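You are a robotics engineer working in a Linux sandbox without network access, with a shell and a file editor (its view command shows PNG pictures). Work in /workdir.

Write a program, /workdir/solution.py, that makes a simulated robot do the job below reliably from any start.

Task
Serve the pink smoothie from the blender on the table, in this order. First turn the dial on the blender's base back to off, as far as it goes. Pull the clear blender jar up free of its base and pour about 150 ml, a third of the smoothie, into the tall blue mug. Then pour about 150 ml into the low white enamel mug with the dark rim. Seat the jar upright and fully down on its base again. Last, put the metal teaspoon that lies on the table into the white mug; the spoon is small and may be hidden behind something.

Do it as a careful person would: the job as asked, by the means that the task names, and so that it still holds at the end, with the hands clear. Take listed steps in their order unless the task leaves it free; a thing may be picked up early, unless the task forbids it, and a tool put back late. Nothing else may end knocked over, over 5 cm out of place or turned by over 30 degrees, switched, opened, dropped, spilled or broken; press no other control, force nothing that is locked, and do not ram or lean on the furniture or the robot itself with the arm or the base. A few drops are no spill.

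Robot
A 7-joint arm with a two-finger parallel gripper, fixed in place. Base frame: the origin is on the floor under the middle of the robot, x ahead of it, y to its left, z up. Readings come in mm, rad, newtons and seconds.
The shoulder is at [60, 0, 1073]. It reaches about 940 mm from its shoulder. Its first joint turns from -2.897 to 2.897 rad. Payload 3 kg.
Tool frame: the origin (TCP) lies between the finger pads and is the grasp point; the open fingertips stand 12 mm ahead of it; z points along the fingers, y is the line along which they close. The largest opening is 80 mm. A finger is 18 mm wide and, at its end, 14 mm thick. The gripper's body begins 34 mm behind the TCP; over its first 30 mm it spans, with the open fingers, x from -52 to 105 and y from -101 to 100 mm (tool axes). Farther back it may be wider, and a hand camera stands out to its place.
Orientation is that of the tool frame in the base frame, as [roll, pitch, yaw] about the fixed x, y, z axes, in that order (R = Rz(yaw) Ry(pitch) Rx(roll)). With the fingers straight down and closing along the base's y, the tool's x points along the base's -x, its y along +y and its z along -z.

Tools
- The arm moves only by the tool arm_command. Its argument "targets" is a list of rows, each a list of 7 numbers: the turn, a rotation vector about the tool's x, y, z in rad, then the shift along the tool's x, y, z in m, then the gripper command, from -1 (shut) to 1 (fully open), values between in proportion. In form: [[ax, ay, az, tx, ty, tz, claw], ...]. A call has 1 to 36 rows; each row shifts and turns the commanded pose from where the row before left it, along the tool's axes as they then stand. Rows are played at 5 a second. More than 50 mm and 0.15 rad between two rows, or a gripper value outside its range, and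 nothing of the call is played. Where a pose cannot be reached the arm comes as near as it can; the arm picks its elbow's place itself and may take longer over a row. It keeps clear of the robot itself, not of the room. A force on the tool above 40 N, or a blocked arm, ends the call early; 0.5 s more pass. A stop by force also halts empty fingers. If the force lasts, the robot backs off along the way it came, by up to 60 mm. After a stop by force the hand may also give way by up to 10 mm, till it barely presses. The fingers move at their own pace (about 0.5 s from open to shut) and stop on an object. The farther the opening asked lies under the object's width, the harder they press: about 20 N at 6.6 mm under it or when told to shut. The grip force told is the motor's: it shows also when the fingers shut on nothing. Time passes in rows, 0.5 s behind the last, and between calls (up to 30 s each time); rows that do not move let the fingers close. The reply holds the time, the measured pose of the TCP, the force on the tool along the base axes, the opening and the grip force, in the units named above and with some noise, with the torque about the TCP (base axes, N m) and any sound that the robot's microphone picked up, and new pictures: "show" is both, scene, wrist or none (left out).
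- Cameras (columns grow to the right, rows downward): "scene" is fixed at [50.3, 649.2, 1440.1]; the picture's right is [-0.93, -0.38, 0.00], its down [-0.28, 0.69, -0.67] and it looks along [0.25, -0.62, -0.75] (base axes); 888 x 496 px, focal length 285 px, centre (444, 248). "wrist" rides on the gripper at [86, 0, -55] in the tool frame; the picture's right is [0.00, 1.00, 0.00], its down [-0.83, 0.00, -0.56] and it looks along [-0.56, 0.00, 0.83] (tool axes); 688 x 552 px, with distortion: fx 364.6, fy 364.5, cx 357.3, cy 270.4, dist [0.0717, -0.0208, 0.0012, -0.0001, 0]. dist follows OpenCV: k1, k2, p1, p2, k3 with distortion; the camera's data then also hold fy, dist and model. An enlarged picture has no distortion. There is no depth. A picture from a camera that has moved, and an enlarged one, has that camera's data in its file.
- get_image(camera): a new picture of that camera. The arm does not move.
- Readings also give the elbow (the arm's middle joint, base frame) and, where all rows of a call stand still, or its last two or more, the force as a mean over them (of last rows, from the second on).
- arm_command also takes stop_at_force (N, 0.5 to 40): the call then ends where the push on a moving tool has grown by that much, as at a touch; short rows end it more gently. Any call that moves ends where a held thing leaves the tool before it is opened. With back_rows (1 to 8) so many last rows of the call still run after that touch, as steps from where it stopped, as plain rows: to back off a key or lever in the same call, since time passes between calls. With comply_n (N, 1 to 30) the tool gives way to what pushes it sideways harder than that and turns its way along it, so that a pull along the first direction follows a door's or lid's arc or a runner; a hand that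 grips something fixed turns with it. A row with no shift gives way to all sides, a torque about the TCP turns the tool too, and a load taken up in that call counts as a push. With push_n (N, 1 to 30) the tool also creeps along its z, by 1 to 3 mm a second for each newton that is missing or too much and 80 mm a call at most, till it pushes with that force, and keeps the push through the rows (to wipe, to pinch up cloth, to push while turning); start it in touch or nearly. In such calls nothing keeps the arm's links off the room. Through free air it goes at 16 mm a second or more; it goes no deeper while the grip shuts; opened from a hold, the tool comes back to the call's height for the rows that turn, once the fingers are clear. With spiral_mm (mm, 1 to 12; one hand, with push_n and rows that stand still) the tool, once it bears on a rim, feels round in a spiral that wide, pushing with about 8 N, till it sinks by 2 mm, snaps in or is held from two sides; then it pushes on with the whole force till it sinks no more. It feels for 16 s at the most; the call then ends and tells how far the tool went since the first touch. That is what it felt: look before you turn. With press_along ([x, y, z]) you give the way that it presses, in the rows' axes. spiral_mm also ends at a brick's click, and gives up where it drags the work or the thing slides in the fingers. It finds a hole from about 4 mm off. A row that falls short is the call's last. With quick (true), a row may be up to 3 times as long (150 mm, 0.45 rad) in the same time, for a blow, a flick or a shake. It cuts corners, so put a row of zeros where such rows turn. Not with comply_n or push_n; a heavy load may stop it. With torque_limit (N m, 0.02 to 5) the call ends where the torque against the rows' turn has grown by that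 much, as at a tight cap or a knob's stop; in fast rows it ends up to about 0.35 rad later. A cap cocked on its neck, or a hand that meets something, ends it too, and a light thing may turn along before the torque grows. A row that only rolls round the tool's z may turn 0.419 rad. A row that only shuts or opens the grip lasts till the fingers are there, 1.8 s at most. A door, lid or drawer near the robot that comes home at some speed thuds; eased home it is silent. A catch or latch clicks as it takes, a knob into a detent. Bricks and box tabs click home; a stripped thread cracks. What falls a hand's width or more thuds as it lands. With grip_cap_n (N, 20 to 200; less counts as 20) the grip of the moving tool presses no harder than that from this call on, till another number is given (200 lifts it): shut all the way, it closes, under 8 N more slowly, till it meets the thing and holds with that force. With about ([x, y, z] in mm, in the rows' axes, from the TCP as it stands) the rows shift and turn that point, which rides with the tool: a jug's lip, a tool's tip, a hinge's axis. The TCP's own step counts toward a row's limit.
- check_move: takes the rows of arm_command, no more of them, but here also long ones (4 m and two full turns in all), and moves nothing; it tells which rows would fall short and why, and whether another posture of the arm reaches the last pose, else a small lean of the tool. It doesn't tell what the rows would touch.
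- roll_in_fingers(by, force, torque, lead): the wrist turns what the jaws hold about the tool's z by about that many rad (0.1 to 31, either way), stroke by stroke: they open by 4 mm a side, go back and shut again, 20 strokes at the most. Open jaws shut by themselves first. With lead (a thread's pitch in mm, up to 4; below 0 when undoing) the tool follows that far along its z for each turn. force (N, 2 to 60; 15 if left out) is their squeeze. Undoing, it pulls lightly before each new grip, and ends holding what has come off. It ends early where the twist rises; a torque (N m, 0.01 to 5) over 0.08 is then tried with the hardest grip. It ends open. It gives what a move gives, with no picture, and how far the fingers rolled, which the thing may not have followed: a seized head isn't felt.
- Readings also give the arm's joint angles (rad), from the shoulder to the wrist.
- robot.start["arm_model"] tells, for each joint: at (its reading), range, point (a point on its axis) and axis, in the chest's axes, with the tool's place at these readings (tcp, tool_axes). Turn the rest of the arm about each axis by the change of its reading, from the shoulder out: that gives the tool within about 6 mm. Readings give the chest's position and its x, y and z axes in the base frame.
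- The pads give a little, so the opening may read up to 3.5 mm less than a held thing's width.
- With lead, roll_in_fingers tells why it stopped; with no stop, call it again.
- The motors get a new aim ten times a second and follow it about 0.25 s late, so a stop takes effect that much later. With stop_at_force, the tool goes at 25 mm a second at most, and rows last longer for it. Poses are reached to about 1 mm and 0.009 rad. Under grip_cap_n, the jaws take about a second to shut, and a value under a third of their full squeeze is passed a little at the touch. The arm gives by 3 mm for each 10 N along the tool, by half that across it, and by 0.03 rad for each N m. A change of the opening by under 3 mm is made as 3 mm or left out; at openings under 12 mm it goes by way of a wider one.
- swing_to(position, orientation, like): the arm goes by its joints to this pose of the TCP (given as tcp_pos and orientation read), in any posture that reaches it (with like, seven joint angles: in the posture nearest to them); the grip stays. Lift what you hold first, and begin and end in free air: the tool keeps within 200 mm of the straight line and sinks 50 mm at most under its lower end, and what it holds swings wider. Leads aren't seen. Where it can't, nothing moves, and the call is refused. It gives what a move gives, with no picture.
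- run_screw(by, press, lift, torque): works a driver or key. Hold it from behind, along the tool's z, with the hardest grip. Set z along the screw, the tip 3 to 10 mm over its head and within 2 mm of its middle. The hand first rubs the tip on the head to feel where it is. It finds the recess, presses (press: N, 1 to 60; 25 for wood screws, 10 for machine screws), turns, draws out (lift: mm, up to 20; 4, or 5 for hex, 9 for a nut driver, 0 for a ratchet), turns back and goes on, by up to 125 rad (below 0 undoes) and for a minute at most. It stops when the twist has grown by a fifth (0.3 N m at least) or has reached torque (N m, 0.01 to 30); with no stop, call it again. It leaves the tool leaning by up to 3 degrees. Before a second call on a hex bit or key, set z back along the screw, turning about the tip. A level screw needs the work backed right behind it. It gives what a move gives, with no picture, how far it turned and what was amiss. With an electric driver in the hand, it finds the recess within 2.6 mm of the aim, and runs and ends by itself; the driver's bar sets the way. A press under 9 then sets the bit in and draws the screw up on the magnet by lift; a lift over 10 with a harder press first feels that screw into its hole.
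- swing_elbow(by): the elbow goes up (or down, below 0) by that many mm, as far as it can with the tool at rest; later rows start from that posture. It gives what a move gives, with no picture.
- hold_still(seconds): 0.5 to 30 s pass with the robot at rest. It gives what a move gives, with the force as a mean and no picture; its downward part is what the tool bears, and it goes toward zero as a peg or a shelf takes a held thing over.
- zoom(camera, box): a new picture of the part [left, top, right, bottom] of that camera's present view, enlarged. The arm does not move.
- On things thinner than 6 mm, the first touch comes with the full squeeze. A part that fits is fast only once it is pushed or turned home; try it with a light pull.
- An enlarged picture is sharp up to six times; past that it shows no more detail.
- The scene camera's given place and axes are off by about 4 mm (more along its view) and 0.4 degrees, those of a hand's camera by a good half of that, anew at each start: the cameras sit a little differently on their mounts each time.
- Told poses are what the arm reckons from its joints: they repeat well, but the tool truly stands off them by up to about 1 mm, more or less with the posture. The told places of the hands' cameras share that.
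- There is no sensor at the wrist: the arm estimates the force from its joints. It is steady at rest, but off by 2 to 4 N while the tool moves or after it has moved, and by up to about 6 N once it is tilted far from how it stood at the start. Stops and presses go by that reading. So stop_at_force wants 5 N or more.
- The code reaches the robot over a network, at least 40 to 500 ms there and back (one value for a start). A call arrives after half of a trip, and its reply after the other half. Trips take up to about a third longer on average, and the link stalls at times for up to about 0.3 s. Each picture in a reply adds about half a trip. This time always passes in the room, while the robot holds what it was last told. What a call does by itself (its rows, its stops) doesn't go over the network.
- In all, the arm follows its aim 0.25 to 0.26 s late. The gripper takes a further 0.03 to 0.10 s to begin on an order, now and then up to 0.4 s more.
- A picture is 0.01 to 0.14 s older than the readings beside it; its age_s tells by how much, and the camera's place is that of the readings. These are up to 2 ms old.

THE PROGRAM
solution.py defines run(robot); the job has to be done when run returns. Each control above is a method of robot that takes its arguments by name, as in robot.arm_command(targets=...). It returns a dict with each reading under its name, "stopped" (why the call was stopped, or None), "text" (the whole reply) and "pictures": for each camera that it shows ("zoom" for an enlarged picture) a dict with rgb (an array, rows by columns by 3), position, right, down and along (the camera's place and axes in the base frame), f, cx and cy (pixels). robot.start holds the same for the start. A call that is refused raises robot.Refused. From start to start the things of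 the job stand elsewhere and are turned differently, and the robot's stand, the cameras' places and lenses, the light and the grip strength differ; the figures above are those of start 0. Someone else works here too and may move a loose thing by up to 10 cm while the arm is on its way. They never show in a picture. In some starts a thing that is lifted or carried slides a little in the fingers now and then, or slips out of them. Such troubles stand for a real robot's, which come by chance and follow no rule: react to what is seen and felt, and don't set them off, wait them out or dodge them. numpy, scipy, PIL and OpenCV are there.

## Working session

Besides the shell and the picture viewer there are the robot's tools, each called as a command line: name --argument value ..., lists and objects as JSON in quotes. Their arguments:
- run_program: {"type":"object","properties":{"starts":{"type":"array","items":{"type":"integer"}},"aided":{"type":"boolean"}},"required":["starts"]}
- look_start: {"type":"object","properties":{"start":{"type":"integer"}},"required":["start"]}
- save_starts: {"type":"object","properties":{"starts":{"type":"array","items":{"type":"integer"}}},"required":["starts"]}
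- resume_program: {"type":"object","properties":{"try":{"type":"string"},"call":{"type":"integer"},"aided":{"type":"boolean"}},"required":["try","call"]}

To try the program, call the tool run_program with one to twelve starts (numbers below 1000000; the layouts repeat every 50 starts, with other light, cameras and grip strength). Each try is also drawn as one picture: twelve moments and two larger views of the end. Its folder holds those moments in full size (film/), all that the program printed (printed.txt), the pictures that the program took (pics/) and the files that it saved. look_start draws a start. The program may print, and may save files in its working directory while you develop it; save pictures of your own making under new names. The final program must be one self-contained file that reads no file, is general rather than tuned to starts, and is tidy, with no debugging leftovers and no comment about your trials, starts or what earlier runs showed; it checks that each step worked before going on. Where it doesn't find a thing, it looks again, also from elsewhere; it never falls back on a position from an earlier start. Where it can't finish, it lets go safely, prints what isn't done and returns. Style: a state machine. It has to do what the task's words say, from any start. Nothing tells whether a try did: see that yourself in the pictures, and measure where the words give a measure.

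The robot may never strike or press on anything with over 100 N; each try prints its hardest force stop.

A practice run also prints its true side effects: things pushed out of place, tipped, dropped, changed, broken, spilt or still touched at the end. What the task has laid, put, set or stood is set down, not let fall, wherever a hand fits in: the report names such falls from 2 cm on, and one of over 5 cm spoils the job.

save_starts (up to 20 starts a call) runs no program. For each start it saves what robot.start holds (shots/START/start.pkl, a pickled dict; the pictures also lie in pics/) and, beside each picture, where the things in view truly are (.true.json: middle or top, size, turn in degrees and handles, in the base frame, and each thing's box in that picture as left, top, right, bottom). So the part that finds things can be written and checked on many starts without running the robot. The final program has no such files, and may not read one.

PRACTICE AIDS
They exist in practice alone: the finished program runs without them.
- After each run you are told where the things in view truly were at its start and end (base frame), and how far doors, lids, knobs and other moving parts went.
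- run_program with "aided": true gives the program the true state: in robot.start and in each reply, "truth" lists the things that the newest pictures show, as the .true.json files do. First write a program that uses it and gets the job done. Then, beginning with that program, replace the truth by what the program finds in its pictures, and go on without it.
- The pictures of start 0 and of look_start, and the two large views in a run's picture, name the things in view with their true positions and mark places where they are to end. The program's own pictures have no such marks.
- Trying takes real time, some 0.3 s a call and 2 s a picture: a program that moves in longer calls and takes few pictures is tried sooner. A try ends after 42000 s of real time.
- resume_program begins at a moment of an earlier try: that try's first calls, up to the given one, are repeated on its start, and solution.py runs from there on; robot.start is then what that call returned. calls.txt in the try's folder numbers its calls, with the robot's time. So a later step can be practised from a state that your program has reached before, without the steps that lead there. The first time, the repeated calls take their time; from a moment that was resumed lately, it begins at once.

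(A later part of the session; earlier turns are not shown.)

```bash
cd /workdir; cat src/p35_jar.py src/p60_look.py
```

```text
# ---------------------------------------------------------------- the jar
# Its frame: the origin under the middle of its foot, z up along its axis, x away from its handle.

SEAT = 135.0  # of the jar's foot over the table
JAR_HEIGHT = 223.0
BAR, BAR_RADIUS = -103.7, 7.5  # the handle's upright bar
LIP = np.array([73.0, 0.0, JAR_HEIGHT])


def wall(height):
    return np.interp(height, (0, 55, 105, 165, 195, 223), (49.5, 60, 63, 66, 67, 74))


def bore(height):
    return wall(height) - 3


def jar_axes(way, tilt):
    return turn(UP, way) @ turn(Y, tilt)


def jar_marks():
    """Points on the strokes of the jar's scale."""
    strokes = [((-72, z), (-63, z)) for z in (68, 105.5, 143, 180.5)]
    strokes += [((-52.3, 174.5), (-52.3, 186.5)), ((-53.3, 186), (-58.3, 178)), ((-58, 177.5), (-50, 177.5))]
    way, z = np.vstack([np.linspace(a, b, 6) for a, b in strokes]).T
    return heading(way) * (wall(z)[:, None] + 0.6) + UP * z[:, None]


def jar_outline(eye):
    """Points on the jar's outline as seen from places in its frame, and the outline's direction at each."""
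    count = len(eye)
    ring = circle(48)
    rim = np.broadcast_to([ring * 72.7 + UP * JAR_HEIGHT, np.cross(UP, ring)], (count, 2, 48, 3))
    parts = [(rim[:, 0], rim[:, 1])]
    z = np.linspace(70, 195, 14)
    slope = (wall(z + 8) - wall(z - 8)) / 16
    graze = np.degrees(np.arccos(np.clip((wall(z) + slope * (eye[:, 2:] - z)) / apart(eye, UP)[:, None], -1, 1)))
    across = unit(np.cross(UP, eye - X * BAR))[:, None]
    for side in (1, -1):
        out = heading(bearing(eye)[:, None] + side * graze)
        parts.append((out * wall(z)[:, None] + UP * z[:, None], out * slope[:, None] + UP))
        bar = X * BAR + UP * np.linspace(90, 178, 12)[:, None] + across * side * BAR_RADIUS
        parts.append((bar, np.broadcast_to(UP, bar.shape)))
    bend = np.array([-96.3, 0, 191.9])
    above = unit(np.cross(eye - bend, across[:, 0]))[:, None]
    cos, sin, _ = heading(np.linspace(25, 155, 10)).T[..., None]
    parts.append((bend + (across * cos + above * sin) * BAR_RADIUS, above * cos - across * sin))
    return (np.concatenate(part, 1) for part in zip(*parts))


class JarSight:
    """Tells how well poses of the clear jar agree with the edges and dark strokes in a picture."""

    def __init__(self, picture, near):
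        self.picture = picture
        self.grain = grain = max(0.7, 0.35 * picture.scale(near))
        colour = np.log(picture.blurred(grain) + 25)
        dx, dy = (cv2.Sobel(colour, -1, *order) * grain / 8 for order in ((1, 0), (0, 1)))
        xx, yy, xy = (cv2.GaussianBlur(m.sum(-1), (0, 0), grain) for m in (dx * dx, dy * dy, dx * dy))
        norm = (xx + yy + cv2.GaussianBlur(xx + yy, (0, 0), 3 * grain)) / 2 + 1e-4
        light = colour.mean(-1)
        dark = ramp(cv2.morphologyEx(light, cv2.MORPH_BLACKHAT, disc(4 * grain)), 0.03, 0.3)
        self.field = np.dstack([(yy - xx) / norm, -2 * xy / norm, dark - cv2.blur(dark, (25, 25))]).astype(np.float32)

    def agreement(self, feet, axes, blur):
        picture = self.picture
        field = cv2.GaussianBlur(self.field, (0, 0), blur * self.grain) if blur else self.field
        points, along = (p @ axes.transpose(0, 2, 1) for p in
                         jar_outline(np.einsum('ni,nij->nj', picture.eye - feet, axes)))
        points, marks = feet[:, None] + points, feet[:, None] + jar_marks() @ axes.transpose(0, 2, 1)
        pixels = picture.pixels(points)
        dx, dy = np.moveaxis(unit(picture.pixels(points + along) - pixels + 1e-9), -1, 0)
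        values = read(field, pixels)
        edges = (values[..., 0] * (dx * dx - dy * dy) + values[..., 1] * 2 * dx * dy) * picture.shows(points)
        strokes = picture.sample(marks, field)[..., 2] * picture.shows(marks)
        return (edges.sum(1) + 1.5 * strokes.sum(1)) / 100


def fit_jar(sights, poses_of, guess, spread, rng):
    """The values near a guess whose pose agrees best with the sights, and how well it does."""
    def rate(values, blur=0):
        poses = poses_of(values)
        agreement = np.mean([sight.agreement(*poses, blur) for sight in sights], 0)
        return agreement - 0.004 * (((values - guess) / spread) ** 2).sum(1)

    guess, spread = np.array(guess, float), np.array(spread, float)
    values = guess + rng.normal(size=(4000, len(guess))) * spread * rng.uniform(0.1, 1.3, (4000, 1))
    for blur, scatter in ((4, 0.2), (2.5, 0.12), (1.5, 0.07), (0, 0.03), (0, 0.01)):
        best = values[np.argsort(-rate(values, blur))[:40]]
        mixes = best[rng.integers(40, size=(3, 800))]
        values = np.vstack([best, mixes[0] + 0.3 * (mixes[1] - mixes[2]) * (rng.random((800, 1)) < 0.6)
                            + rng.normal(size=mixes[0].shape) * spread * scatter])
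    scores = rate(values)
    return values[scores.argmax()], scores.max()


def propped_lean(height, depth):
    """The lean at which the handle's lower corner rests on the hand's body, for a pinch at this height and depth."""
    return 53.5 - 1.25 * (height - 125.3) + 0.011 * (height - 125.3) ** 2 + 0.85 * (depth + 0.7)


def lean_in_hand(values):
    return propped_lean(values[..., 0], values[..., 1]) + values[..., 2]


def jar_in_hand(values):
    """The jar's poses in the tool's frame.

    The values: the pinch's height on the jar, the bar's way out of the pads' middle, the tool's lean past the propped
    one, the jar's twist about the bar, its pry between the pads and its shift across them.
    """
    height, depth, _, twist, pry, shift = np.moveaxis(values, -1, 0)
    bar_axes = turn(UP, pry) @ turn(Y, -lean_in_hand(values)) @ frame(X, UP)
    axes = bar_axes @ turn(UP, twist)
    pinch = UP * 3 + bar_axes[..., 0] * depth[..., None] + Y * shift[..., None]
    return pinch - axes[..., 0] * BAR - axes[..., 2] * height[..., None], axes


def rocked(seat, way, tilt):
    """The jar's pose when it is tipped forward on the edge of its foot, which keeps inside the collar."""
    axes = jar_axes(way, tilt)
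    inward = np.maximum(0.25 * tilt, 25 * np.tan(np.radians(tilt + 11)) - 8.5)
    return seat + heading(way) * (48 - np.asarray(inward)[..., None]) - axes[..., 0] * 48, axes


def jar_on_base(seat, values):
    """The jar's poses on the base, for its way, its tilt forward and sideways, and its foot's shift in x and y."""
    way, tilt, sideways, x, y, *_ = np.moveaxis(np.asarray(values, float), -1, 0)
    axes = jar_axes(way, tilt) @ turn(X, sideways)
    return seat + np.stack([x, y, wall(0) * np.hypot(axes[..., 2, 0], axes[..., 2, 1])], -1), axes


def sight_on_base(pictures, seat, guess, spread, rng):
    """The values for jar_on_base, followed by how much too high the jar seems, as the camera may sit askew."""
    def poses(values):
        return jar_on_base(seat + UP * values[:, -1:], values)

    return fit_jar([JarSight(p, seat + UP * 140) for p in pictures], poses, (*guess, -0.6), (*spread, 1.0), rng)


def sight_in_hand(picture, guess, spread, rng):
    at, facing = picture.tool

    def poses(values):
        feet, axes = jar_in_hand(values)
        return at + feet @ facing.T, facing @ axes

    return fit_jar([JarSight(picture, at + facing @ [80, 0, 100])], poses, guess, spread, rng)



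# ---------------------------------------------------------------- looking round

class Table:
    """What is known of the things on the table, and the looks that tell it."""

    def __init__(self, arm):
        self.arm, self.room = arm, arm.room
        self.blender = None  # the foot of its axis
        self.level = None  # of the smoothie over the jar's foot, before any is poured
        self.smoothie = None  # ml in the jar
        self.knobs = []  # ways that the dial may face
        self.dial, self.dial_angle = None, None
        self.jar_way, self.jar_views = None, []
        self.blue = Mug('blue', height=125, radius=39, bore=34.3, floor=5, handle_width=10)
        self.white = Mug('white', height=80, radius=43, bore=39, floor=3, handle_width=12.6)
        self.mugs = self.blue, self.white
        self.spoon = None  # its middle, and the way its bowl points
        self.spoon_marks = []  # cylinders round wherever it has been seen
        self.views = []  # the latest overviews
        self.wide_view, self.close_view = None, None  # of the thing that was last looked at

    @property
    def front(self):
        """The way from the blender to the robot."""
        return bearing(-self.blender)

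    def note_blender(self, dial_way):
        at = self.blender
        self.room.put('blender', *[(at + heading(dial_way + k) * 50, 48, 0, 62) for k in (45, 135, 225, 315)],
                      (at, 83, 0, 85), (at, 72, 0, 108), (at, 65, 0, 156), (at + heading(dial_way) * 86, 20, 40, 82))
        self.room.clear_ground('blender', at, 95)
        self.room.clear_ground('dial', at + heading(dial_way) * 150, 110)

    def note_level(self, level):
        self.level, self.smoothie = level, smoothie_volume(0, level)

    def note_jar(self, way):
        at, self.jar_way = self.blender, way
        self.room.put('jar', (at, 66, SEAT, 300), (at, 75, 300, SEAT + JAR_HEIGHT),
                      (at - heading(way) * 90, 25, 180, 340))
        self.room.clear_ground('jar', at - heading(way) * 400, 300)

    def note_mug(self, mug):
        handle = [(mug.at, 78)] if mug.handle is None else [(mug.at + heading(mug.handle) * r, 12) for r in (50, 67)]
        self.room.put(mug.name, (mug.at, mug.radius + 1, 0, mug.height), *[(*h, 0, mug.height - 10) for h in handle])
        self.room.clear_ground(mug.name, mug.at, 90)

    def note_spoon(self, at, way):
        self.spoon = at, way
        self.spoon_marks += [(*(at + heading(way) * x)[:2], 17, TABLE, TABLE + 20) for x in SPOON_SKIN[:, 0]]
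        self.room.clear_ground('spoon', at, 200)

    def blender_guesses(self):
        """Rough places of the blender: first from where the arm stands, then from a sweep round the robot."""
        def spotted(pictures):
            found = sorted((f for p in pictures for f in spot_smoothie(p)), key=lambda f: -f[1])
            return [at for at, quality in found if quality > 0.6 and apart(at, UP) < 950][:2]

        yield from spotted([self.arm.picture('scene'), self.arm.picture()])
        for way in (45, -10, 100, -65, 150, -120):
            eyes = [heading(way) * out + UP * (TABLE + 620) for out in (400, 480)]
            if self.arm.aim(heading(way) * 650 + UP * (TABLE + 185), eyes):
                yield from spotted([self.arm.picture()])

    def side_view(self, near, side):
        """A close view of the blender from one side; None if there is no room for it."""
        eyes = [near + heading(bearing(-near) + side + d) * 300 + UP * 520 for d in (0, -15, 15)]
        return self.arm.close_up(near + UP * 190, 210) if self.arm.aim(near + UP * 190, eyes, (0, 1, 1)) else None

    def look_at_blender(self, near, sides):
        """Takes the measure of the blender and its jar from some sides; tells whether it is there."""
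        views = []
        for side in sides:
            view = self.side_view(near, side)
            if view:
                found = [at for at, _ in spot_smoothie(view) if apart(at, near) < 130]
                if not found:
                    return False
                near, views = found[0], views + [view]
        if len(views) < 2:
            return False
        at, level, quality = fit_smoothie(views, near, 45)
        knobs = spot_knob(views, at)
        if quality < 0.25 or not knobs:
            return False
        self.blender, self.knobs, self.jar_views = at, knobs, views
        self.note_level(level)
        self.note_blender(knobs[0])
        self.note_jar(spot_jar_handle(views, at))
        return True

    def find_jar_handle(self, sides):
        self.jar_views += filter(None, (self.side_view(self.blender, side) for side in sides))
        if not self.jar_views:
            raise Trouble('the jar is not in sight')
        self.note_jar(spot_jar_handle(self.jar_views, self.blender))

    def overviews(self, sides, out):
        views = []
        for side in sides:
            spot = self.blender + heading(self.front + side) * out
            if self.arm.aim(spot, [spot + UP * 570 + heading(self.front) * s for s in (1, 60, 120)], (0, 0.5, 1)):
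                views.append(self.arm.picture())
        return views

    def search(self, spot, examine):
        """Looks closely at the likeliest places in the last overviews, then in new ones, then in wider ones."""
        for sides, out in ((None, 0), ((0, -65, 65), 220), ((0, -45, 45, -95, 95, -140, 140), 320)):
            if sides:
                self.views = self.overviews(sides, out)
            found = [(f[0], f[-1]) for view in self.views for f in spot(view)]
            likely = peaks(np.array([at for at, _ in found]), np.array([q for _, q in found]), 0.0, 60)
            if any(examine(at) for at, _ in likely):
                return True
        return False

    def look_down(self, target, height):
        """Sets the camera over a target, or as nearly over it as there is room."""
        eyes = np.vstack([heading(self.front), circle(6) * 70, circle(6) * 130]) + target + UP * height
        return self.arm.aim(target, list(eyes), np.repeat((0, 2, 4), (1, 6, 6)))

    def spot_mug(self, picture, mug, near, reach, least, tinted=False):
        """Sightings of a mug that leave room for the blender and the other mug."""
        others = [other.at for other in self.mugs if other is not mug and other.at is not None]
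        return [(at, quality) for at, quality in spot_mug(picture, mug, near, reach, least, tinted)
                if apart(at, self.blender) > 110 and all(apart(at, other) > 60 for other in others)]

    def look_at_mug(self, mug, near):
        """Takes the measure of a mug from above; tells whether it stands near a place."""
        for _ in range(3):
            if not self.look_down(near + UP * mug.height, 280):
                return False
            wide = self.arm.picture()
            found = self.spot_mug(wide, mug, near, 130, 0.4)
            if not found:
                return False
            near, aimed = found[0][0], near
            if apart(near, aimed) < 30:
                close = self.arm.close_up(near + UP * mug.height, 95)
                found = self.spot_mug(close, mug, near, 12, 0.45)
                if not found:
                    return False
                same = mug.at is not None and apart(mug.at, found[0][0]) < 8
                mug.at = found[0][0]
                handle = find_handle(close, mug)
                mug.handle = mug.handle if handle is None and same else handle
                self.note_mug(mug)
                self.wide_view, self.close_view = wide, close
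                return True
        return False

    def confirm_mug(self, mug):
        """Makes sure, from where the hand is, that a mug still stands where it was seen; gives its place."""
        found = self.spot_mug(self.arm.close_up(mug.top, 70), mug, mug.at, 10, 0.45)
        if not found or apart(found[0][0], mug.at) > 8:
            raise Trouble(f'the {mug.name} mug is no longer there')
        return found[0][0]

    def find_mug(self, mug):
        if mug.at is not None and self.look_at_mug(mug, mug.at):
            return
        if not self.search(lambda view: self.spot_mug(view, mug, self.blender, 520, 0.25),
                           lambda at: self.look_at_mug(mug, at)):
            raise Missing(f'the {mug.name} mug is not in sight')

    def measure_serving(self, mug):
        """The ml in a mug, from a slanted view; None if that is unclear."""
        slant = 0.55 * 2 * mug.bore / (mug.height - 40)
        eyes = [mug.top + unit(UP + way * min(slant, 0.7)) * 270 for way in circle(12)]
        eyes = [eye for eye in eyes if self.room.in_sight(eye, mug.top, (mug.name,), 40)]
        if not self.arm.aim(mug.top, eyes):
            return None
        picture = self.arm.close_up(mug.top, 70)
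        found = self.spot_mug(picture, mug, mug.at, 12, 0.4)
        return fit_serving(picture, replace(mug, at=found[0][0])) if found else None

    def read_dial(self):
        """Finds the dial's pose and how far it stands from off."""
        for way in self.knobs:
            at = dial_pose(self.blender, way)[0]
            eyes = [(at + turn(heading(way + side - 90), rise) @ heading(way + side) * 340,
                     abs(side) / 20 + abs(rise - 45) / 15) for side in range(-70, 71, 10) for rise in (40, 50, 60, 70)]
            eyes = [eye for eye in eyes if self.room.in_sight(eye[0], at + heading(way) * 6, margin=1)]
            eyes = sorted(eyes, key=lambda eye: eye[1])[:10]
            if eyes and self.arm.aim(at, *zip(*eyes)):
                way, out, angle, quality = fit_dial(self.arm.close_up(at, 60), self.blender, way)
                if quality > 0.5:
                    self.knobs, self.dial, self.dial_angle = [way], dial_pose(self.blender, way, out), angle
                    self.note_blender(way)
                    return
        raise Trouble('the dial is not in sight')

    def litter_map(self, centre, radius, own_parts):
        """A function that tells how little bare the table is within a radius of places, but for a thing's own parts."""
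        places = grid(centre, 320, 4)
        odd = spot_litter(*table_behind(self.views + [self.wide_view], self.room, places, centre))
        odd[to_cylinders(places + UP, own_parts) < 8] = 0
        return map_reader(places, cv2.filter2D(odd, -1, disc(radius / 4) / disc(radius / 4).sum()))

    @contextmanager
    def minding_clutter(self, centre):
        """Keeps clear of the unknown things that the latest pictures show round a place."""
        places = grid(centre + UP * 60, 320, 4)
        pictures = self.views + [self.wide_view]
        patches = spot_clutter(*table_behind(pictures, self.room, places, centre, self.spoon_marks))
        inside, outside = (np.minimum(cv2.distanceTransform(p, cv2.DIST_L2, 5), 100) for p in (patches, 1 - patches))
        self.room.clutter = map_reader(places, 4 * (inside - outside) + 10)
        try:
            yield
        finally:
            self.room.clutter = None

    def parking_places(self, mug, arm_spheres):
        """Bare places for a mug that are clear of the arm at work, the best first, each with the lift it takes."""
        self.find_mug(mug)
        goals = grid(mug.at, 260, 8).reshape(-1, 3)
        ways = mug.at + np.linspace(0.2, 1, 11)[:, None, None] * (goals - mug.at)
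        on_way = self.litter_map(mug.at, 48, self.room.things[mug.name][:1])(ways)
        parts = np.array(self.room.things[mug.name])
        shifted = (goals - mug.at) * [1, 1, 0]
        clear = (to_cylinders(arm_spheres[:, :3] - shifted[:, None], parts) - arm_spheres[:, 3]).min(1)
        with self.minding_clutter(mug.at), self.room.without(mug.name):
            gaps = [self.room.to_things(ways - mug.at + [x, y, TABLE + 50]) - radius for x, y, radius, *_ in parts]
        free = np.min(gaps, (0, 1))
        cost = apart(goals, mug.at) + 2000 * on_way[-1] + 300 * on_way.max(0)
        cost += np.interp(free, (0, 10, 30), (400, 120, 0))
        fit = (clear > 24) & (free > 0) & (on_way[-1] < 0.1)
        return [(goal, 12 if on_way[:, apart(goals, goal).argmin()].max() < 0.08 else 19)
                for goal, _ in peaks(goals[fit], -cost[fit], -np.inf, 40, 14)]

    def look_at_spoon(self, near, least=0.68):
        """Takes the measure of the spoon from above; tells whether it lies near a place."""
        if not self.look_down(near, 330):
            return False
        self.wide_view = self.arm.picture()
        found = spot_spoon(self.arm.close_up(near, 170), near, 170, 0.35)
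        for at, way, _ in found[:2]:
            at, way, quality = fit_spoon(self.arm.close_up(at, 95), at, way)
            if quality > least:
                self.note_spoon(at, way)
                return True
        return False

    def find_spoon(self):
        if self.spoon and self.look_at_spoon(self.spoon[0], 0.61):
            return
        middle = self.blender + heading(self.front) * 100
        if not self.search(lambda view: spot_spoon(view, middle, 420), self.look_at_spoon):
            raise Missing('the spoon is not in sight')
```

```bash
cd /workdir; cat src/p40_find.py src/p10_picture.py
```

```text
# ---------------------------------------------------------------- finding things

@dataclass(eq=False)
class Mug:
    name: str
    height: float
    radius: float
    bore: float
    floor: float
    handle_width: float
    at: np.ndarray = None
    handle: float = None
    home: np.ndarray = None  # where it belongs, while it is set aside
    lift: float = 0.0  # how high it is carried there
    served: float = 0.0  # ml
    stained: bool = False

    @property
    def top(self):
        return self.at + UP * self.height


def peaks(places, scores, least, spacing=50, count=3):
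    """The best places that lie apart from each other, with their scores."""
    found, scores = [], scores.copy()
    while len(found) < count and len(scores) and scores.max() > least:
        k = scores.argmax()
        found.append((places[k], scores[k]))
        scores[apart(places, places[k]) < spacing] = -np.inf
    return found


def tint(rgb):
    return (rgb[..., 0] - rgb[..., 1]) / (rgb[..., 0] + 10)


def pinkness(rgb):
    red, green, blue = np.moveaxis(rgb, -1, 0)
    depth, hue = tint(rgb), (blue - green) / np.maximum(red - green, 5)
    return ramp(depth, 0.06, 0.22) * ramp(depth, 0.65, 0.55) * ramp(hue, -0.3, -0.1) * ramp(red, 40, 70)


def spot_smoothie(picture):
    """Rough places of the blender, by the pink in its jar."""
    places = grid(UP * (TABLE + 185), 1000, 6)
    pink = picture.sample(places, pinkness(picture.blurred(1))) * picture.shows(places, past_fingers=False)
    score = 1.4 * cv2.blur(pink, (13, 13)) - 1.4 * cv2.blur(pink, (45, 45))
    score[apart(places, UP) < 250] = 0
    return [(at - UP * 185, s) for at, s in peaks(places.reshape(-1, 3), score.ravel(), 0.4, 120)]


def fit_smoothie(pictures, near, reach=30):
    """The axis of the upright jar and the level in it, from the smoothie's outline; also the fit's quality."""
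    maps = [pinkness(p.blurred(0.7 * p.scale(near + UP * 190))) for p in pictures]

    def score(guess, gap=0.8):
        level = guess[..., 2:]
        axis = guess * [1, 1, 0] + UP * (TABLE + SEAT)
        total = 0
        for picture, pink in zip(pictures, maps):
            away = bearing(near - picture.eye)
            ways = heading(away + np.r_[np.linspace(-75, 75, 15), [-100, 100] * 3])
            height = np.concatenate([level.repeat(15, -1), level * np.repeat([0.9, 0.8, 0.7], 2)], -1)[..., None]
            inner, outer = (picture.sample(axis[..., None, :] + UP * height + ways * (bore(height) + s), pink)
                            for s in (-gap, gap))
            total = total + np.sqrt(np.maximum(inner - outer, 0)).mean(-1)
        return total / len(pictures)

    guesses = np.array([grid(near * [1, 1, 0] + UP * level, reach, 2.5) for level in np.arange(20, 100, 2.5)])
    guesses = guesses.reshape(-1, 3)
    best, quality = refine(score, guesses[score(guesses, 2.5).argmax()], [1.5] * 3)
    return np.r_[best[:2], TABLE], best[2], quality


def fit_level(picture, foot, near):
    """The level in the upright jar near a guess, by the smoothie's far edge in a close view."""
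    pink = pinkness(picture.blurred(0.5 * picture.scale(foot + UP * near)))
    steps = np.linspace(-5, 5, 101)
    levels = near + steps[:, None, None]
    ways = heading(bearing(foot - picture.eye) + np.r_[np.linspace(-70, -18, 10), np.linspace(18, 70, 10)])
    edge = foot + UP * levels + ways * bore(levels)
    below, above = (picture.sample(edge + UP * s, pink) for s in (-0.8, 0.8))
    score = (np.sqrt(np.maximum(below - above, 0)) * picture.shows(edge)).mean(1)
    return near + steps[score.argmax()] if score.max() > 0.25 else near


def rim_score(picture, mug, near, gap, by_colour):
    """A function that tells how much places look like the middle of this mug's rim."""
    colour = np.log(picture.blurred(0.4 * gap * picture.scale(near)) + 12)
    light, blue = colour.mean(-1), colour[..., 2] - colour[..., 0]
    layers = np.dstack([light, blue - np.median(blue[light > np.percentile(light, 60)])])
    ways = circle(40)

    def step(contrast):
        return np.maximum(contrast, 0) / (np.abs(contrast) + 0.08)

    def score(centres):
        def ring(radius):
            return np.moveaxis(picture.sample(centres[..., None, :] + ways * radius, layers), -1, 0)

        if mug.name == 'white':
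            inner, rim, outer = ring(41.2 - gap), ring(42.5), ring(43.8 + gap)
            votes = step(inner[0] - rim[0]) * (0.6 + 0.4 * step(outer[0] - rim[0]))
            return (votes * (0.5 + 0.5 * ramp(rim[1] - inner[1], 0, 0.08))).mean(-1)
        wall, inner, rim, outer = ring(30), ring(35.6 - gap), ring(35.6 + gap), ring(39 + gap)
        votes = 0.7 * step(rim[0] - inner[0]) + 0.3 * step(np.abs(rim - outer).sum(0))
        blue_enough = ramp(np.median(wall[1], -1), 0.02, 0.12) * ramp(rim[1].mean(-1), -0.02, 0.04)
        return votes.mean(-1) * (0.6 + 0.4 * blue_enough if by_colour else 1)

    return score


def spot_mug(picture, mug, near, reach, least=0.3, tinted=False):
    """Places where the mug may stand, the likeliest first, with the quality of each."""
    near = near + UP * mug.height
    gap = max(0.8, 1.2 / picture.scale(near))
    places = grid(near, reach, 2.5).reshape(-1, 3)
    places = places[picture.shows(places, past_fingers=False)]
    rough, fine = (rim_score(picture, mug, near, g, not (tinted or mug.stained)) for g in (gap + 1, gap))
    scores = np.concatenate([rough(part) for part in np.array_split(places, len(places) // 8000 + 1)])
    found = [refine(lambda xy: fine(np.r_[xy, near[2]]), at[:2], [1, 1]) for at, _ in peaks(places, scores, 0.15)]
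    return sorted([(np.r_[xy, TABLE], s) for xy, s in found if s > least], key=lambda f: -f[1])


def find_handle(picture, mug):
    """The way that a mug's handle points, from a view from above; None if that is unclear."""
    ways = np.arange(0, 360, 1.0)
    colour = picture.blurred(0.5 * picture.scale(mug.top))
    colour = colour / np.percentile(colour, 70, axis=(0, 1))

    def bar(radii):
        spokes, across = mug.top - UP * 15 + heading(ways)[:, None] * radii[:, None], heading(ways + 90)[:, None]
        light, score = ramp(picture.sample(spokes, colour).mean(-1), 0.3, 0.45), 1
        for side in (1, -1):
            inner, outer, farther = (picture.sample(spokes + across * side * (mug.handle_width / 2 + s), colour)
                                     for s in (-1.2, 1.2, 3.6))
            edge = np.abs(inner - outer).sum(-1) - 2 * np.abs(outer - farther).sum(-1)
            score = score * (np.sqrt(ramp(edge, 0.02, 0.5)) * light).mean(1)
        return score

    score = np.maximum(bar(np.linspace(49, 65, 9)) - bar(np.linspace(78, 90, 7)), 0)
    best = bearing((heading(ways) * (score[:, None] >= 0.8 * score.max())).sum(0))
    return best if score.max() > 0.05 + 1.5 * score[np.abs(wrap(ways - best)) > 20].max() else None


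def fit_serving(picture, mug):
    """The ml in a mug, by the far edge of the smoothie in a slanted view; None if no such edge shows."""
    colour = picture.blurred(0.3 * picture.scale(mug.top))
    ways = heading(bearing(mug.at - picture.eye) + np.linspace(-50, 50, 25))
    levels = np.arange(mug.floor + 4, mug.height - 8, 0.25)
    within, inner, outer = (picture.sample(mug.at + UP * levels[:, None, None] + ways * (mug.bore + s), colour)
                            for s in (-3, -0.5, 0.5))
    score = np.median(np.log((inner[..., 0] + 12) / (outer[..., 0] + 12)) + 2 * np.abs(tint(inner) - tint(outer)), 1)
    score *= np.median(tint(within), 1) > 0.15
    return np.pi * mug.bore ** 2 * (levels[score.argmax()] - mug.floor) / 1000 if score.max() > 0.08 else None


def table_behind(pictures, room, places, near, covered=()):
    """How the table looks behind a grid of places in each picture, next to the bare table round another place.

    Gives its light, its edges, its colour, and where it is in sight and not covered by some cylinders.
    """
    layers = [np.multiply.outer((1, 0, 0, 0), np.ones(places.shape[:-1]))]
    for picture in pictures:
        around = near + circle(48) * np.array([70, 100, 130])[:, None, None]
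        around = around[picture.shows(around)]
        if len(around) > 40:
            light = picture.blurred(1.2).mean(-1) + 12
            light /= np.percentile(picture.sample(around, light), 65)
            edges = cv2.dilate(np.hypot(*np.gradient(light)).astype(np.float32), None)
            colour = np.log(picture.blurred(2) + 12) @ np.float32([1, -2, 1])
            colour -= np.median(picture.sample(around, colour))
            eye = picture.eye
            feet = eye + (places - eye) * (eye[2] - TABLE) / (eye[2] - places[..., 2:])
            seen = picture.shows(feet) & room.in_sight(eye, feet, margin=5)
            if covered:
                seen &= to_cylinders(feet + UP, covered) > 6
            layers.append([*(picture.sample(feet, layer) for layer in (light, edges, colour)), seen])
    return np.array(layers, np.float32).swapaxes(0, 1)


def spot_litter(light, edges, colour, seen):
    """How little places on the table look bare: 0 if bare, 1 if not or unseen, and a little for a faint film."""
    odd = np.maximum(ramp(np.abs(np.log(light)), 0.45, 0.8), ramp(edges / light, 0.025, 0.06))
    views = seen.sum(0) + 0.01
    film = ramp(cv2.blur((colour * seen).sum(0) / views, (5, 5)), 0.006, 0.014)
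    return np.maximum(((odd * seen).sum(0) + 0.01) / views, 0.075 * film)


def spot_clutter(light, edges, _, seen):
    """Which places over the table lie in an unknown thing, even a clear one: wide patches of edges from every side."""
    busy = ramp(edges, 0.018, 0.04) * (light > 0.45) * seen
    busy = np.array([cv2.morphologyEx(layer, cv2.MORPH_CLOSE, disc(5)) for layer in busy])
    patches = cv2.morphologyEx(np.uint8((busy * seen).sum(0) > 0.45 * seen.sum(0)), cv2.MORPH_OPEN, disc(4))
    _, labels, sizes, _ = cv2.connectedComponentsWithStats(patches)
    return patches * (sizes[labels, cv2.CC_STAT_AREA] > 300)


def dial_pose(blender, way, out=0.0):
    """The middle of the ridge on the dial; x is to the right as seen from the front, and z out of its face."""
    axes = turn(UP, way) @ frame(turn(Y, -5.2) @ X, Y)
    return blender + heading(way) * (102 + np.asarray(out)[..., None]) + UP * 62.1, axes


def redness(rgb):
    red, green, blue = np.moveaxis(rgb, -1, 0)
    return ramp((red - np.maximum(green, blue)) / (red + 40), 0.05, 0.45).astype(np.float32)


def spot_knob(pictures, blender):
    """Ways that the dial may face, the likeliest first: it is dark from every side and has a red mark in front."""
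    ways = np.arange(0, 360, 2.0)
    at, axes = dial_pose(blender, ways)
    knob = np.vstack([circle(12) * radius - UP * 13 for radius in (5, 13)])
    face = np.vstack([circle(36) * radius for radius in (8, 11, 14)])
    knob, face = (at[:, None] + points @ axes.transpose(0, 2, 1) for points in (knob, face))
    dark, views, red = np.zeros(len(ways)), np.full(len(ways), 0.5), np.zeros(len(ways))
    for picture in pictures:
        colour = picture.blurred(0.4 * picture.scale(blender))
        askew = np.where(picture.shows(at), np.abs(wrap(ways - bearing(picture.eye - blender))), 180)
        darkness = ramp(picture.sample(knob, colour).mean(-1), 90, 50).mean(1)
        dark, views = dark + darkness * (askew < 105), views + (askew < 105)
        red = np.maximum(red, picture.sample(face, redness(colour)).max(1) * (askew < 75))
    return [bearing(way) for way, _ in peaks(heading(ways), dark / views * (0.5 + red), 0.15, 0.4)]


def fit_dial(picture, blender, way):
    """The way that the dial faces, how far it stands out, its turn from off, and the quality of this fit."""
    red = redness(picture.blurred(0.4 * picture.scale(dial_pose(blender, way)[0])))
    stroke = np.linspace(Y * 6, Y * 16, 6)
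    around = np.vstack([stroke + X * 2.5, stroke - X * 2.5, [Y * 3, Y * 19] * 3])

    def score(guess):
        at, axes = dial_pose(blender, guess[..., 0], guess[..., 1])
        axes = np.swapaxes(axes @ turn(UP, -guess[..., 2]), -1, -2)
        on, off = (picture.sample(at[..., None, :] + points @ axes, red).mean(-1) for points in (stroke, around))
        return on - off - 0.001 * guess[..., 1] ** 2

    guesses = np.array(list(product(way + np.arange(-24, 24, 0.5), range(-4, 5, 2), range(-10, 91, 5))))
    best, quality = refine(score, guesses[score(guesses).argmax()], [0.4, 1, 3])
    return *best, quality


def spot_jar_handle(pictures, blender):
    """The way that the standing jar faces, which is away from its handle."""
    ways, feet = np.arange(0, 360, 1.5), grid(blender + UP * SEAT, 6, 2).reshape(-1, 3)
    poses = np.repeat(feet, len(ways), 0), turn(UP, np.tile(ways, len(feet)))
    scores = [JarSight(picture, blender + UP * 280).agreement(*poses, 1.0) for picture in pictures]
    return ways[np.reshape(scores, (len(pictures), len(feet), -1)).max(1).sum(0).argmax()]


SPOON_BOWL = 46.5  # from the spoon's middle to that of its bowl


def spoon_outline(grow=0.0):
    """Points round the spoon's handle and round its bowl, as it lies; x runs from the middle toward the bowl."""
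    x = np.linspace(-65, 18, 12)
    side = np.column_stack([x, np.interp(x, (-65, -45, 18), (4.5, 4.3, 2.0)) + grow, 0 * x])
    handle = np.vstack([side, side * [1, -1, 1], [(-69.5 - grow, 0, 0)] * 2])
    bowl = X * SPOON_BOWL + heading(np.linspace(-150, 150, 21)) * [23 + grow, 14.3 + grow, 0]
    return [part + UP * np.interp(part[:, :1], (-50, -30, -10, 18, 30), (2.5, 4, 9.5, 13, 9.5))
            for part in (handle, bowl)]


def spot_spoon(picture, near, reach, least=0.2):
    """Places where the spoon may lie, each with the way its bowl points and a quality."""
    places = grid(near + UP * 8, reach, 1.5)
    view = picture.sample(places, picture.blurred(0.5 * picture.scale(near)))
    table = cv2.medianBlur(view.astype(np.uint8), 35).astype(np.float32)
    odd = np.log(view + 12) - np.log(table + 12)
    odd = ramp(np.abs(odd).max(-1) + 1.5 * np.abs(odd[..., 0] - odd[..., 2]), 0.08, 0.3).astype(np.float32)
    odd = np.where(picture.shows(places) & (table.mean(-1) > 60), odd, np.float32(0.5))

    def share(points, way):
        kernel = np.zeros((113, 113), np.float32)
        column, row = np.round((points @ turn(UP, way).T)[:, :2] / 1.5).astype(int).T + 56
        np.add.at(kernel, (row, column), 1 / len(points))
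        return cv2.filter2D(odd, -1, kernel, borderType=cv2.BORDER_REPLICATE)

    ways = np.arange(0, 360, 4.0)
    (handle, bowl), (by_handle, by_bowl) = spoon_outline(-2), spoon_outline(7)
    bowl = np.vstack([bowl, spoon_outline(-7)[1]])
    scores = np.array([np.maximum(share(handle, w) - share(by_handle, w), 0)
                       * np.maximum(share(bowl, w) - share(by_bowl, w), 0) for w in ways]) ** 0.5
    guesses = np.dstack([places[..., :2], ways[scores.argmax(0)]]).reshape(-1, 3)
    return [(np.r_[g[:2], TABLE], g[2], s) for g, s in peaks(guesses, scores.max(0).ravel(), least, 70)]


def spoon_edges(picture, near):
    """A function that tells, for guesses of the spoon's x, y and way, how sharp an edge shows at each point of it."""
    colour = np.log(picture.blurred(0.4 * picture.scale(near)) + 12)
    rings = [np.vstack(spoon_outline(grow)) + UP * TABLE for grow in (-1.0, 1.0, 3.0)]

    def edges(guess):
        middle, axes = (guess * [1, 1, 0])[..., None, :], turn(UP, -guess[..., 2])
        inner, outer, farther = (picture.sample(middle + ring @ axes, colour) for ring in rings)
        return np.abs(inner - outer).max(-1) - np.abs(outer - farther).max(-1)

    return edges


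def spoon_guesses(at, way, along, across, spins):
    return np.array(list(product(along, across, spins))) @ turn(UP, -way) + [*at[:2], way]


def fit_spoon(picture, at, way):
    """The spoon's place and way, by its outline in a close view; also the fit's quality."""
    edges = spoon_edges(picture, at)

    def score(guess):
        return ramp(edges(guess), -0.1, 0.25).mean(-1)

    guesses = spoon_guesses(at, way, range(-16, 17, 2), range(-13, 14), range(-13, 14))
    best, quality = refine(score, guesses[score(guesses).argmax()], [0.7] * 3)
    return np.r_[best[:2], TABLE], best[2], quality


def glimpse_spoon(picture, at, way, opening):
    """The share of the spoon's outline that shows where it should, in a view from just over it."""
    outline = at + np.vstack(spoon_outline()) @ turn(UP, -way)
    seen = picture.shows(outline, past_fingers=False) & ~picture.behind_fingers(outline, opening)
    edges = spoon_edges(picture, at)(spoon_guesses(at, way, (-3, 0, 3), np.linspace(-3, 3, 9), range(-3, 4)))
    return (ramp(edges, 0.05, 0.12) * seen).sum(1).max() / max(seen.sum(), 10)


def glimpse_mug(picture, mug):
    """The share of the white mug's dark blue rim, or of the smoothie in it, that shows where it should."""
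    colour = picture.blurred(1)
    red, _, blue = picture.sample(mug.top - UP * 2 + circle(60) * (mug.radius - 1), colour).T
    surface = picture.sample(mug.at + UP * 36 + circle(20) * np.array([12, 22, 32])[:, None, None], colour)
    return max((blue > 1.3 * red + 6).mean(), (tint(surface) > 0.2).mean())


def metal_in_smoothie(picture, mug):
    """The mm² of the smoothie's surface in a mug that a thin, pale thing covers."""
    places = grid(mug.at + UP * 40, 45, 1)
    pink = tint(picture.sample(places, picture.blurred(1))).astype(np.float32)
    around = cv2.morphologyEx(pink, cv2.MORPH_CLOSE, disc(7))
    return ((around > 0.2) & (pink < 0.55 * around) & (apart(places, mug.at) < 28)).sum()
# ---------------------------------------------------------------- pictures

CAMERA_AT = np.array([85.6, 0.0, -54.6])
CAMERA_AXES = turn(Y, -34.23) @ turn(UP, 90)
FINGER_SLOPE = 0.2  # the fingers may hide whatever lies farther below the hand camera's axis


class Picture:
    """A picture with its camera, read at places in the room."""

    def __init__(self, data, on_hand=True, mount_error=(0, 0, 0)):
        self.rgb = np.asarray(data['rgb'], np.float32)
        self.axes = np.column_stack([data['right'], data['down'], data['along']])
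        facing = self.axes @ CAMERA_AXES.T
        self.tool = data['position'] - facing @ CAMERA_AT, facing
        self.eye = data['position'] + facing @ mount_error
        self.focal = np.array([data['f'], data.get('fy') or data['f']], float)
        self.centre = np.array([data['cx'], data['cy']], float)
        self.lens = data.get('dist')
        self.size = np.array(self.rgb.shape[1::-1])
        self.on_hand = on_hand

    def pixels(self, points):
        ray = (points - self.eye) @ self.axes
        slope = ray[..., :2] / np.maximum(ray[..., 2:], 1e-3)
        if self.lens is not None:
            k1, k2, p1, p2 = self.lens[:4]
            x, y = slope[..., 0], slope[..., 1]
            r2 = np.minimum(x * x + y * y, 2.2)
            gain = 1 + k1 * r2 + k2 * r2 * r2
            slope = np.stack([x * gain + 2 * p1 * x * y + p2 * (r2 + 2 * x * x),
                              y * gain + p1 * (r2 + 2 * y * y) + 2 * p2 * x * y], -1)
        return self.centre + self.focal * slope

    def shows(self, points, past_fingers=True):
        pixels = self.pixels(points)
        inside = ((pixels > 2) & (pixels < self.size - 2)).all(-1)
        if self.on_hand and past_fingers:
            inside &= pixels[..., 1] < self.centre[1] + self.focal[1] * FINGER_SLOPE
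        return inside

    def behind_fingers(self, points, opening):
        x, y, z = np.moveaxis((points - self.eye) @ self.tool[1], -1, 0)
        share = (9 - CAMERA_AT[0]) / np.minimum(x, -1)  # of the way to each point, where it passes the fingers
        return (share < 1) & (CAMERA_AT[2] + share * z < 16) & (np.abs(share * y) > opening / 2 - 4)

    def scale(self, point):
        """Pixels per mm at a place."""
        return self.focal[0] / max((point - self.eye) @ self.axes[:, 2], 1.0)

    def blurred(self, sigma):
        return cv2.GaussianBlur(self.rgb, (0, 0), max(sigma, 0.5))

    def sample(self, points, image=None):
        return read(self.rgb if image is None else image, self.pixels(points))


def read(image, pixels):
    """An image's values at any array of pixel places."""
    flat = np.clip(pixels.reshape(-1, 2) - 0.5, -1e4, 1e4).astype(np.float32)
    padded = np.pad(flat, ((0, 1024 - len(flat) % 1024), (0, 0))).reshape(-1, 1024, 2)
    values = cv2.remap(image, padded, None, cv2.INTER_LINEAR, borderMode=cv2.BORDER_REPLICATE)
    return values.reshape(-1, *image.shape[2:])[:len(flat)].reshape(*pixels.shape[:-1], *image.shape[2:])


def grid(centre, reach, step):
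    """A level square of places round a centre; its rows run along y and its columns along x."""
    span = np.arange(-int(reach / step), int(reach / step) + 1) * step
    x, y = np.meshgrid(span, span)
    return centre + np.stack([x, y, 0 * x], -1)


def map_reader(places, values):
    """A function that reads values, given on a grid of places, at any other places."""
    step = apart(places[0, 0], places[0, 1])
    return lambda at: read(values, (at - places[0, 0])[..., :2] / step + 0.5)


def disc(radius):
    return cv2.getStructuringElement(cv2.MORPH_ELLIPSE, (int(radius) * 2 + 1,) * 2)


def mount_error(picture, opening):
    """How far the hand camera sits off its told place, from the seams between the white fingers and their dark pads."""
    at, facing = picture.tool
    seam = np.vstack([np.linspace((9, 9.1, 9), (9, 9.1, -5), 14), np.linspace((8, 7.6, -6), (-7, 7.6, -6), 7)])
    seam = seam + Y * opening / 2
    light = picture.blurred(1).mean(-1)

    def score(error, gap=0.3):
        white, dark = (np.vstack([seam + Y * s, (seam + Y * s) * [1, -1, 1]]) for s in (gap, -gap))
        white, dark = (picture.sample(at + (side - error[..., None, :]) @ facing.T, light) for side in (white, dark))
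        return (np.tanh((white - dark) / 80) * ramp(white, 60, 200)).mean(-1)

    errors = np.array(list(product(np.arange(-10, 10.1, 0.8), repeat=3)))
    return refine(score, errors[score(errors, 0.6).argmax()], [0.4] * 3)[0]
```

```bash
cd /workdir; cat dev/rec.py dev/spy.py dev/truejar.py dev/res7030.py tmp/t2.py dev/slip.py; ls runs | tail -60 | tr '\n' ' '
```

```text
import pickle,cv2,numpy as np,glob
from sheet import sheet
def recs(s,run='016'): return pickle.load(open(f'/workdir/keep/{run}_{s}.pkl','rb'))
def nums(run): return sorted(int(f.split('_')[-1][:-4]) for f in glob.glob(f'/workdir/keep/{run}_*.pkl'))
def lab(p,t):
    im=p['rgb'][:,:,::-1].copy(); cv2.putText(im,t,(5,30),0,1,(0,255,255),2); return im
def lib():
    g={}; exec(''.join(open(f).read() for f in sorted(glob.glob('/workdir/src/p*.py'))),g); return g
def rr(run,s):
    out=[]
    with open(glob.glob(f'/workdir/runs/{run:03d}_start{s}/rec.pkl')[0],'rb') as f:
        while True:
            try: r=pickle.load(f)
            except EOFError: break
            r['pic']['rgb']=cv2.imdecode(r['pic']['rgb'],1)[...,::-1].copy(); out.append(r)
    return out
def rs(run): return sorted(int(f.split('start')[-1]) for f in glob.glob(f'/workdir/runs/{run:03d}_start*'))


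# ===== development only =====
import os, sys, time, pickle, traceback
np.set_printoptions(suppress=True, precision=1, linewidth=200)
TRUTH = {}; NOW = {'state': '', 'n': 0, 'job': None}; REC = []
def start_no(): return int(os.getcwd().split('start')[-1])
def true_at(name):
    t = TRUTH.get({'blue': 'tall mug', 'white': 'enamel mug', 'spoon': 'coffee spoon'}[name])
    if t is None: return np.full(3, np.nan)
    c = np.r_[t['centre'][:2], 760.]
    return c if name == 'spoon' else c - heading(t['yaw']) * (t['size'][0] / 2 - (39 if name == 'blue' else 43))
class Spy:
    def __init__(s, robot):
        s._r = robot; s.start = robot.start; s.Refused = robot.Refused; s._t0 = time.time(); s._p = time.process_time()
        for x in robot.start.get('truth') or []: TRUTH[x['name']] = x
    def __getattr__(s, name):
        def call(**k):
            t = time.time(); cpu = time.process_time() - s._p
            if t - s._t0 > LIMIT: raise TimeoutError('real time guard')
            NOW['n'] += 1
            try: r = getattr(s._r, name)(**k)
            except s.Refused as e:
                print('  #%d REFUSED' % NOW['n'], name, str(e)[:160]); s._p = time.process_time(); raise
            for x in r.get('truth') or []: TRUTH[x['name']] = x
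            o = '  #%d %s t%.1f real%.0f cpu%.1f' % (NOW['n'], name, r.get('clock', -1), time.time() - s._t0, cpu)
            if name == 'swing_to': o += ' qerr %.2f' % np.abs(np.array(r['joint angles']) - k['like']).max()
            if name in ('arm_command', 'hold_still'):
                o += ' rows%d p%s F%s w%.1f' % (len(k.get('targets', [])), np.array(r['tcp_pos']), np.array(r['wrist_force']), r['grip_width'])
                o += ''.join(' | ' + l[:110] for l in r['text'].split('\n') if any(w in l for w in ('sound', 'heard', 'short', 'click')))
            if r.get('stopped'): o += ' STOP ' + r['stopped'][:90]
            for cam, p in (r.get('pictures') or {}).items():
                q = dict(p); q['rgb'] = cv2.imencode('.jpg', np.asarray(p['rgb'])[..., ::-1], [1, 96, cv2.IMWRITE_JPEG_SAMPLING_FACTOR, cv2.IMWRITE_JPEG_SAMPLING_FACTOR_444])[1]
                f = sys._getframe(); who = []
                while f and len(who) < 6: who.append(f.f_code.co_name); f = f.f_back
                job = NOW['job']
                with open('rec.pkl', 'ab') as fh:
                    pickle.dump(dict(n=NOW['n'], state=NOW['state'], who=who[2:], pic=q, truth={t['name']: t for t in r.get('truth') or []},
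                                     mount=np.median(job.arm.mount_errors, 0), pose=job.arm.pose, blender=job.table.blender,
                                     mugs={m.name: (m.at, m.handle, m.served) for m in job.table.mugs}, hold=job.jar.hold, spoon=job.table.spoon, width=job.arm.width, tag=NOW.get('tag')), fh)
                o += ' ' + '<'.join(who[3:6])
            print(o); s._p = time.process_time()
            return r
        return call
def trace(cls, name, after):
    f = getattr(cls, name)
    def g(self, *a, **k):
        r = f(self, *a, **k)
        try:
            o = after(self, r, *a)
            if not isinstance(o, str): print('   >', name, o)
        except Exception as e: print('   > trace error', name, repr(e))
        return r
    setattr(cls, name, g)
def true_B():
    j = TRUTH['blender jar']; return np.r_[j['centre'][:2], 760] + heading(j['yaw']) * 14.2
def jar_truth():
    j = TRUTH.get('blender jar', {}); return {k: j.get(k) for k in ('centre', 'yaw', 'tilt', 'handles')}
trace(Table, 'look_at_blender', lambda t, r, *a: (r, a[0], t.blender, t.smoothie, t.knobs, t.jar_way, TRUTH and t.blender is not None and t.blender - true_B()))
trace(Table, 'look_at_mug', lambda t, r, m, near: (r, m.name, near, m.at, m.handle, m.at is not None and m.at - true_at(m.name)))
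trace(Table, 'read_dial', lambda t, r: (t.dial_angle, t.dial[0], TRUTH.get('blender dial', {}).get('now')))
trace(Table, 'parking_places', lambda t, r, m, *a: [(g - m.at, l) for g, l in r])
trace(Table, 'look_at_spoon', lambda t, r, near, *a: (r, near, t.spoon, t.spoon and t.spoon[0] - true_at('spoon')))
trace(Jar, 'look', lambda j, r, *a: (j.stands, jar_truth()))
trace(Jar, 'check_hold', lambda j, r: (r, j.hold, j.stance, jar_truth()))
trace(Jar, 'pour_room', lambda j, r, m, *a: (m.name, r.max(), r[0].round() if len(r) == 1 else ''))
def _state(name):
    f = getattr(Job, name)
    def g(self):
        NOW['state'] = name; NOW['job'] = self; print('==', name.upper(), self.arm.state['clock'])
        return f(self)
    setattr(Job, name, g)
LIMIT = 20000
_run = run
def run(robot):
    sys.stdout = open('log.txt', 'w', buffering=1)
    for st in State:
        if st is not State.END: _state(st.name.lower())
    try: _run(Spy(robot))
    except Exception: traceback.print_exc(file=sys.stdout)
trace(Table, 'spot_mug', lambda t, r, p, m, near, reach, *a: [(round(apart(at, near)), round(q, 2)) for at, q in r] if reach < 20 else '')
trace(Table, 'measure_serving', lambda t, r, m: (m.name, 'reckoned %.0f' % m.served, 'measured', r and round(r), 'left %.0f' % t.smoothie))
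trace(Spoon, 'go_over', lambda s, r, place: (place, r and r[0][3][0] - r[0][2][0], r and r[1], r and np.degrees(np.arccos(-r[0][2][1][2, 2]))))
trace(Spoon, 'pick', lambda s, r: (r, s.grip, s.arm.width))
trace(Arm, 'touch', lambda a, r, *x: round(r, 1))
trace(Jar, 'tip', lambda j, r, m, *a: (m.name, a, j.stance, m.served))
_gs = glimpse_spoon
def glimpse_spoon(*a):
    r = _gs(*a); print('   > glimpse_spoon %.2f' % r); return r


def true_pose():
    j = TRUTH['blender jar']; c, h = np.array(j['centre']), np.array(j['handles'][0])
    C, H = np.array([-12.3, -7.1, 111.5]), np.array([-103.7, 0, 127.])
    def miss(v):
        A = jar_axes(v[0], v[1]); return -np.linalg.norm(A @ (H - C) - (h - c)) ** 2 - 0.5 * (abs(v[1]) - j['tilt']) ** 2
    v = max((refine(miss, [bearing(c - h) + 4, t], [3, 3]) for t in (-10, 10)), key=lambda f: f[1])[0]
    A = jar_axes(*v); return (c - A @ C + h - A @ H) / 2, A, v
def tell(job, tag=''):
    job.arm.call('get_image', camera='wrist')
    foot, A, v = true_pose(); jar = job.jar; w = heading(job.table.jar_way)
    base = np.r_[TRUE_B[0][:2], 895.]
    def edges(foot, A): return ' '.join('(%.0f,%.0f)' % ((foot + A[:, 0] * s - base) @ w, (foot + A[:, 0] * s - base)[2]) for s in (49.5, -49.5)) + ' y%.0f' % ((foot - base) @ np.cross(UP, w))
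    at, facing = job.arm.pose; f, ax = jar.in_hand
    pinch = (at + facing[:, 2] * 3 - foot) @ A
    lean = np.degrees(np.arcsin(facing[2, 2]))
    print('   > TRUE %s tilt %.1f far/near %s | pinch h%.1f d%.1f rel %.1f lean %.1f | model %s' % (tag, v[1], edges(foot, A), pinch[2], BAR - pinch[0], lean + v[1], lean, edges(at + facing @ f, facing @ ax)))
TRUE_B = []


def run(robot):
    sys.stdout = open('log.txt', 'w', buffering=1)
    for st in State:
        if st is not State.END: _state(st.name.lower())
    spy = Spy(robot); now = spy.start
    spy.start = pickle.load(open('/workdir/shots/7030/start.pkl', 'rb'))
    job = Job(spy); job.arm.state = now; job.arm.opening = 0; NOW['job'] = job
    with open('/workdir/runs/040_start7030/rec.pkl', 'rb') as f:
        while True:
            r = pickle.load(f)
            if r['n'] == 85: break
    t, jar = job.table, job.jar
    job.arm.mount_errors = [r['mount']] * 5
    t.blender = r['blender']; t.note_blender(-82); t.note_level(62); t.note_jar(337.8)
    for m in t.mugs: m.at, m.handle, m.served = r['mugs'][m.name]; t.note_mug(m)
    jar.stands = np.array([337.8, 0, -0.2, 0.6, -1.5, 0]); jar.seat = jar_on_base(jar.base, jar.stands)[0]
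    jar.lean = 16; jar.gripped = True; jar.seated = False; jar.trail = [jar.stance]; job.room.put('jar')
    TRUE_B.append(np.array([490., 550.]))
    print('seat', jar.seat)
    try: play(job)
    except Exception: traceback.print_exc(file=sys.stdout)
def play(job):
    jar, arm = job.jar, job.arm
    print(arm.state['joint angles'], arm.state.get('finger_force'))
    tell(job)
    way, tilt = jar.stands[:2]; at, facing = arm.pose
    first, *path = lift_path(jar.seat, way, np.degrees(np.arcsin(facing[2, 2])), max(tilt, 0))[2:]
    *tipping, lifted = (moved(pose, at - first[0]) for pose in path)
    arm.move(tipping, speed=25, spin=12); print(arm.state['text']); print('goal', tipping[-1][0], np.degrees(np.arcsin(tipping[-1][1][2, 2])))
    tell(job); arm.call('get_image', camera='scene'); print(TRUTH.get('cordless blender'), TRUTH.get('blender dial'))
    arm.call('hold_still', seconds=1); tell(job)
    arm.move([lifted], speed=30); print(arm.state['text']); tell(job); arm.call('get_image', camera='scene'); print(TRUTH.get('cordless blender'), TRUTH.get('blender dial'))
Job.find_mugs = (lambda f: lambda self: (f(self), State.GRIP_JAR)[1])(Job.find_mugs)
Job.pick_spoon = lambda self: State.END
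_raise_up = Jar.raise_up
def _slip(self):
    k = start_no() // 50 - 10
    if getattr(self, 'slipped', False) or k >= 10: return _raise_up(self)
    self.slipped = True
    way, tilt = self.stands[:2]; at, facing = self.arm.pose
    path = lift_path(self.seat, way, np.degrees(np.arcsin(facing[2, 2])), max(tilt, 0))[2:]
    self.lift = [moved(pose, at - path[0][0]) for pose in path]
    self.seated, self.trail = False, []
    n, up = [(2, 0), (3, 0), (4, 0), (4, 5), (4, 10), (4, 15), (4, 22), (4, 30), (4, 45), (4, 65)][k]
    self.arm.move(self.lift[1:n + 1], speed=25, spin=12)
    if up: self.arm.move([moved(self.lift[-2], UP * up)], speed=30)
    self.arm.grip(21, rows=3); k % 2 or self.arm.grip(0); self.gripped = k % 2 == 0; self.arm.picture('scene'); self.arm.picture()
    print('   > SLIP', n, up, self.arm.width, jar_truth())
    raise Trouble('the held thing left the tool')
Jar.raise_up = _slip
LIMIT = 1800
031_start4033 032_start4005 033_start4005 034_start105 034_start5 034_start55 034_start8 035_start5002 035_start5005 035_start5009 035_start5013 035_start5015 035_start5016 035_start5020 035_start5023 035_start5025 035_start5027 035_start5028 035_start5032 036_start4005 036_start5000 036_start5009 036_start5013 036_start5016 036_start5020 036_start5022 036_start5023 036_start5025 036_start5028 036_start5032 036_start5034 037_start5023 038_start5022 039_start6001 039_start6002 039_start6004 039_start6009 039_start6011 039_start6012 039_start6013 039_start6019 039_start6022 039_start6025 039_start6029 039_start6035 040_start7000 040_start7006 040_start7010 040_start7014 040_start7017 040_start7023 040_start7024 040_start7028 040_start7030 040_start7031 040_start7032 040_start7034 041_start7028 043_start7030 044_start7030 
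```

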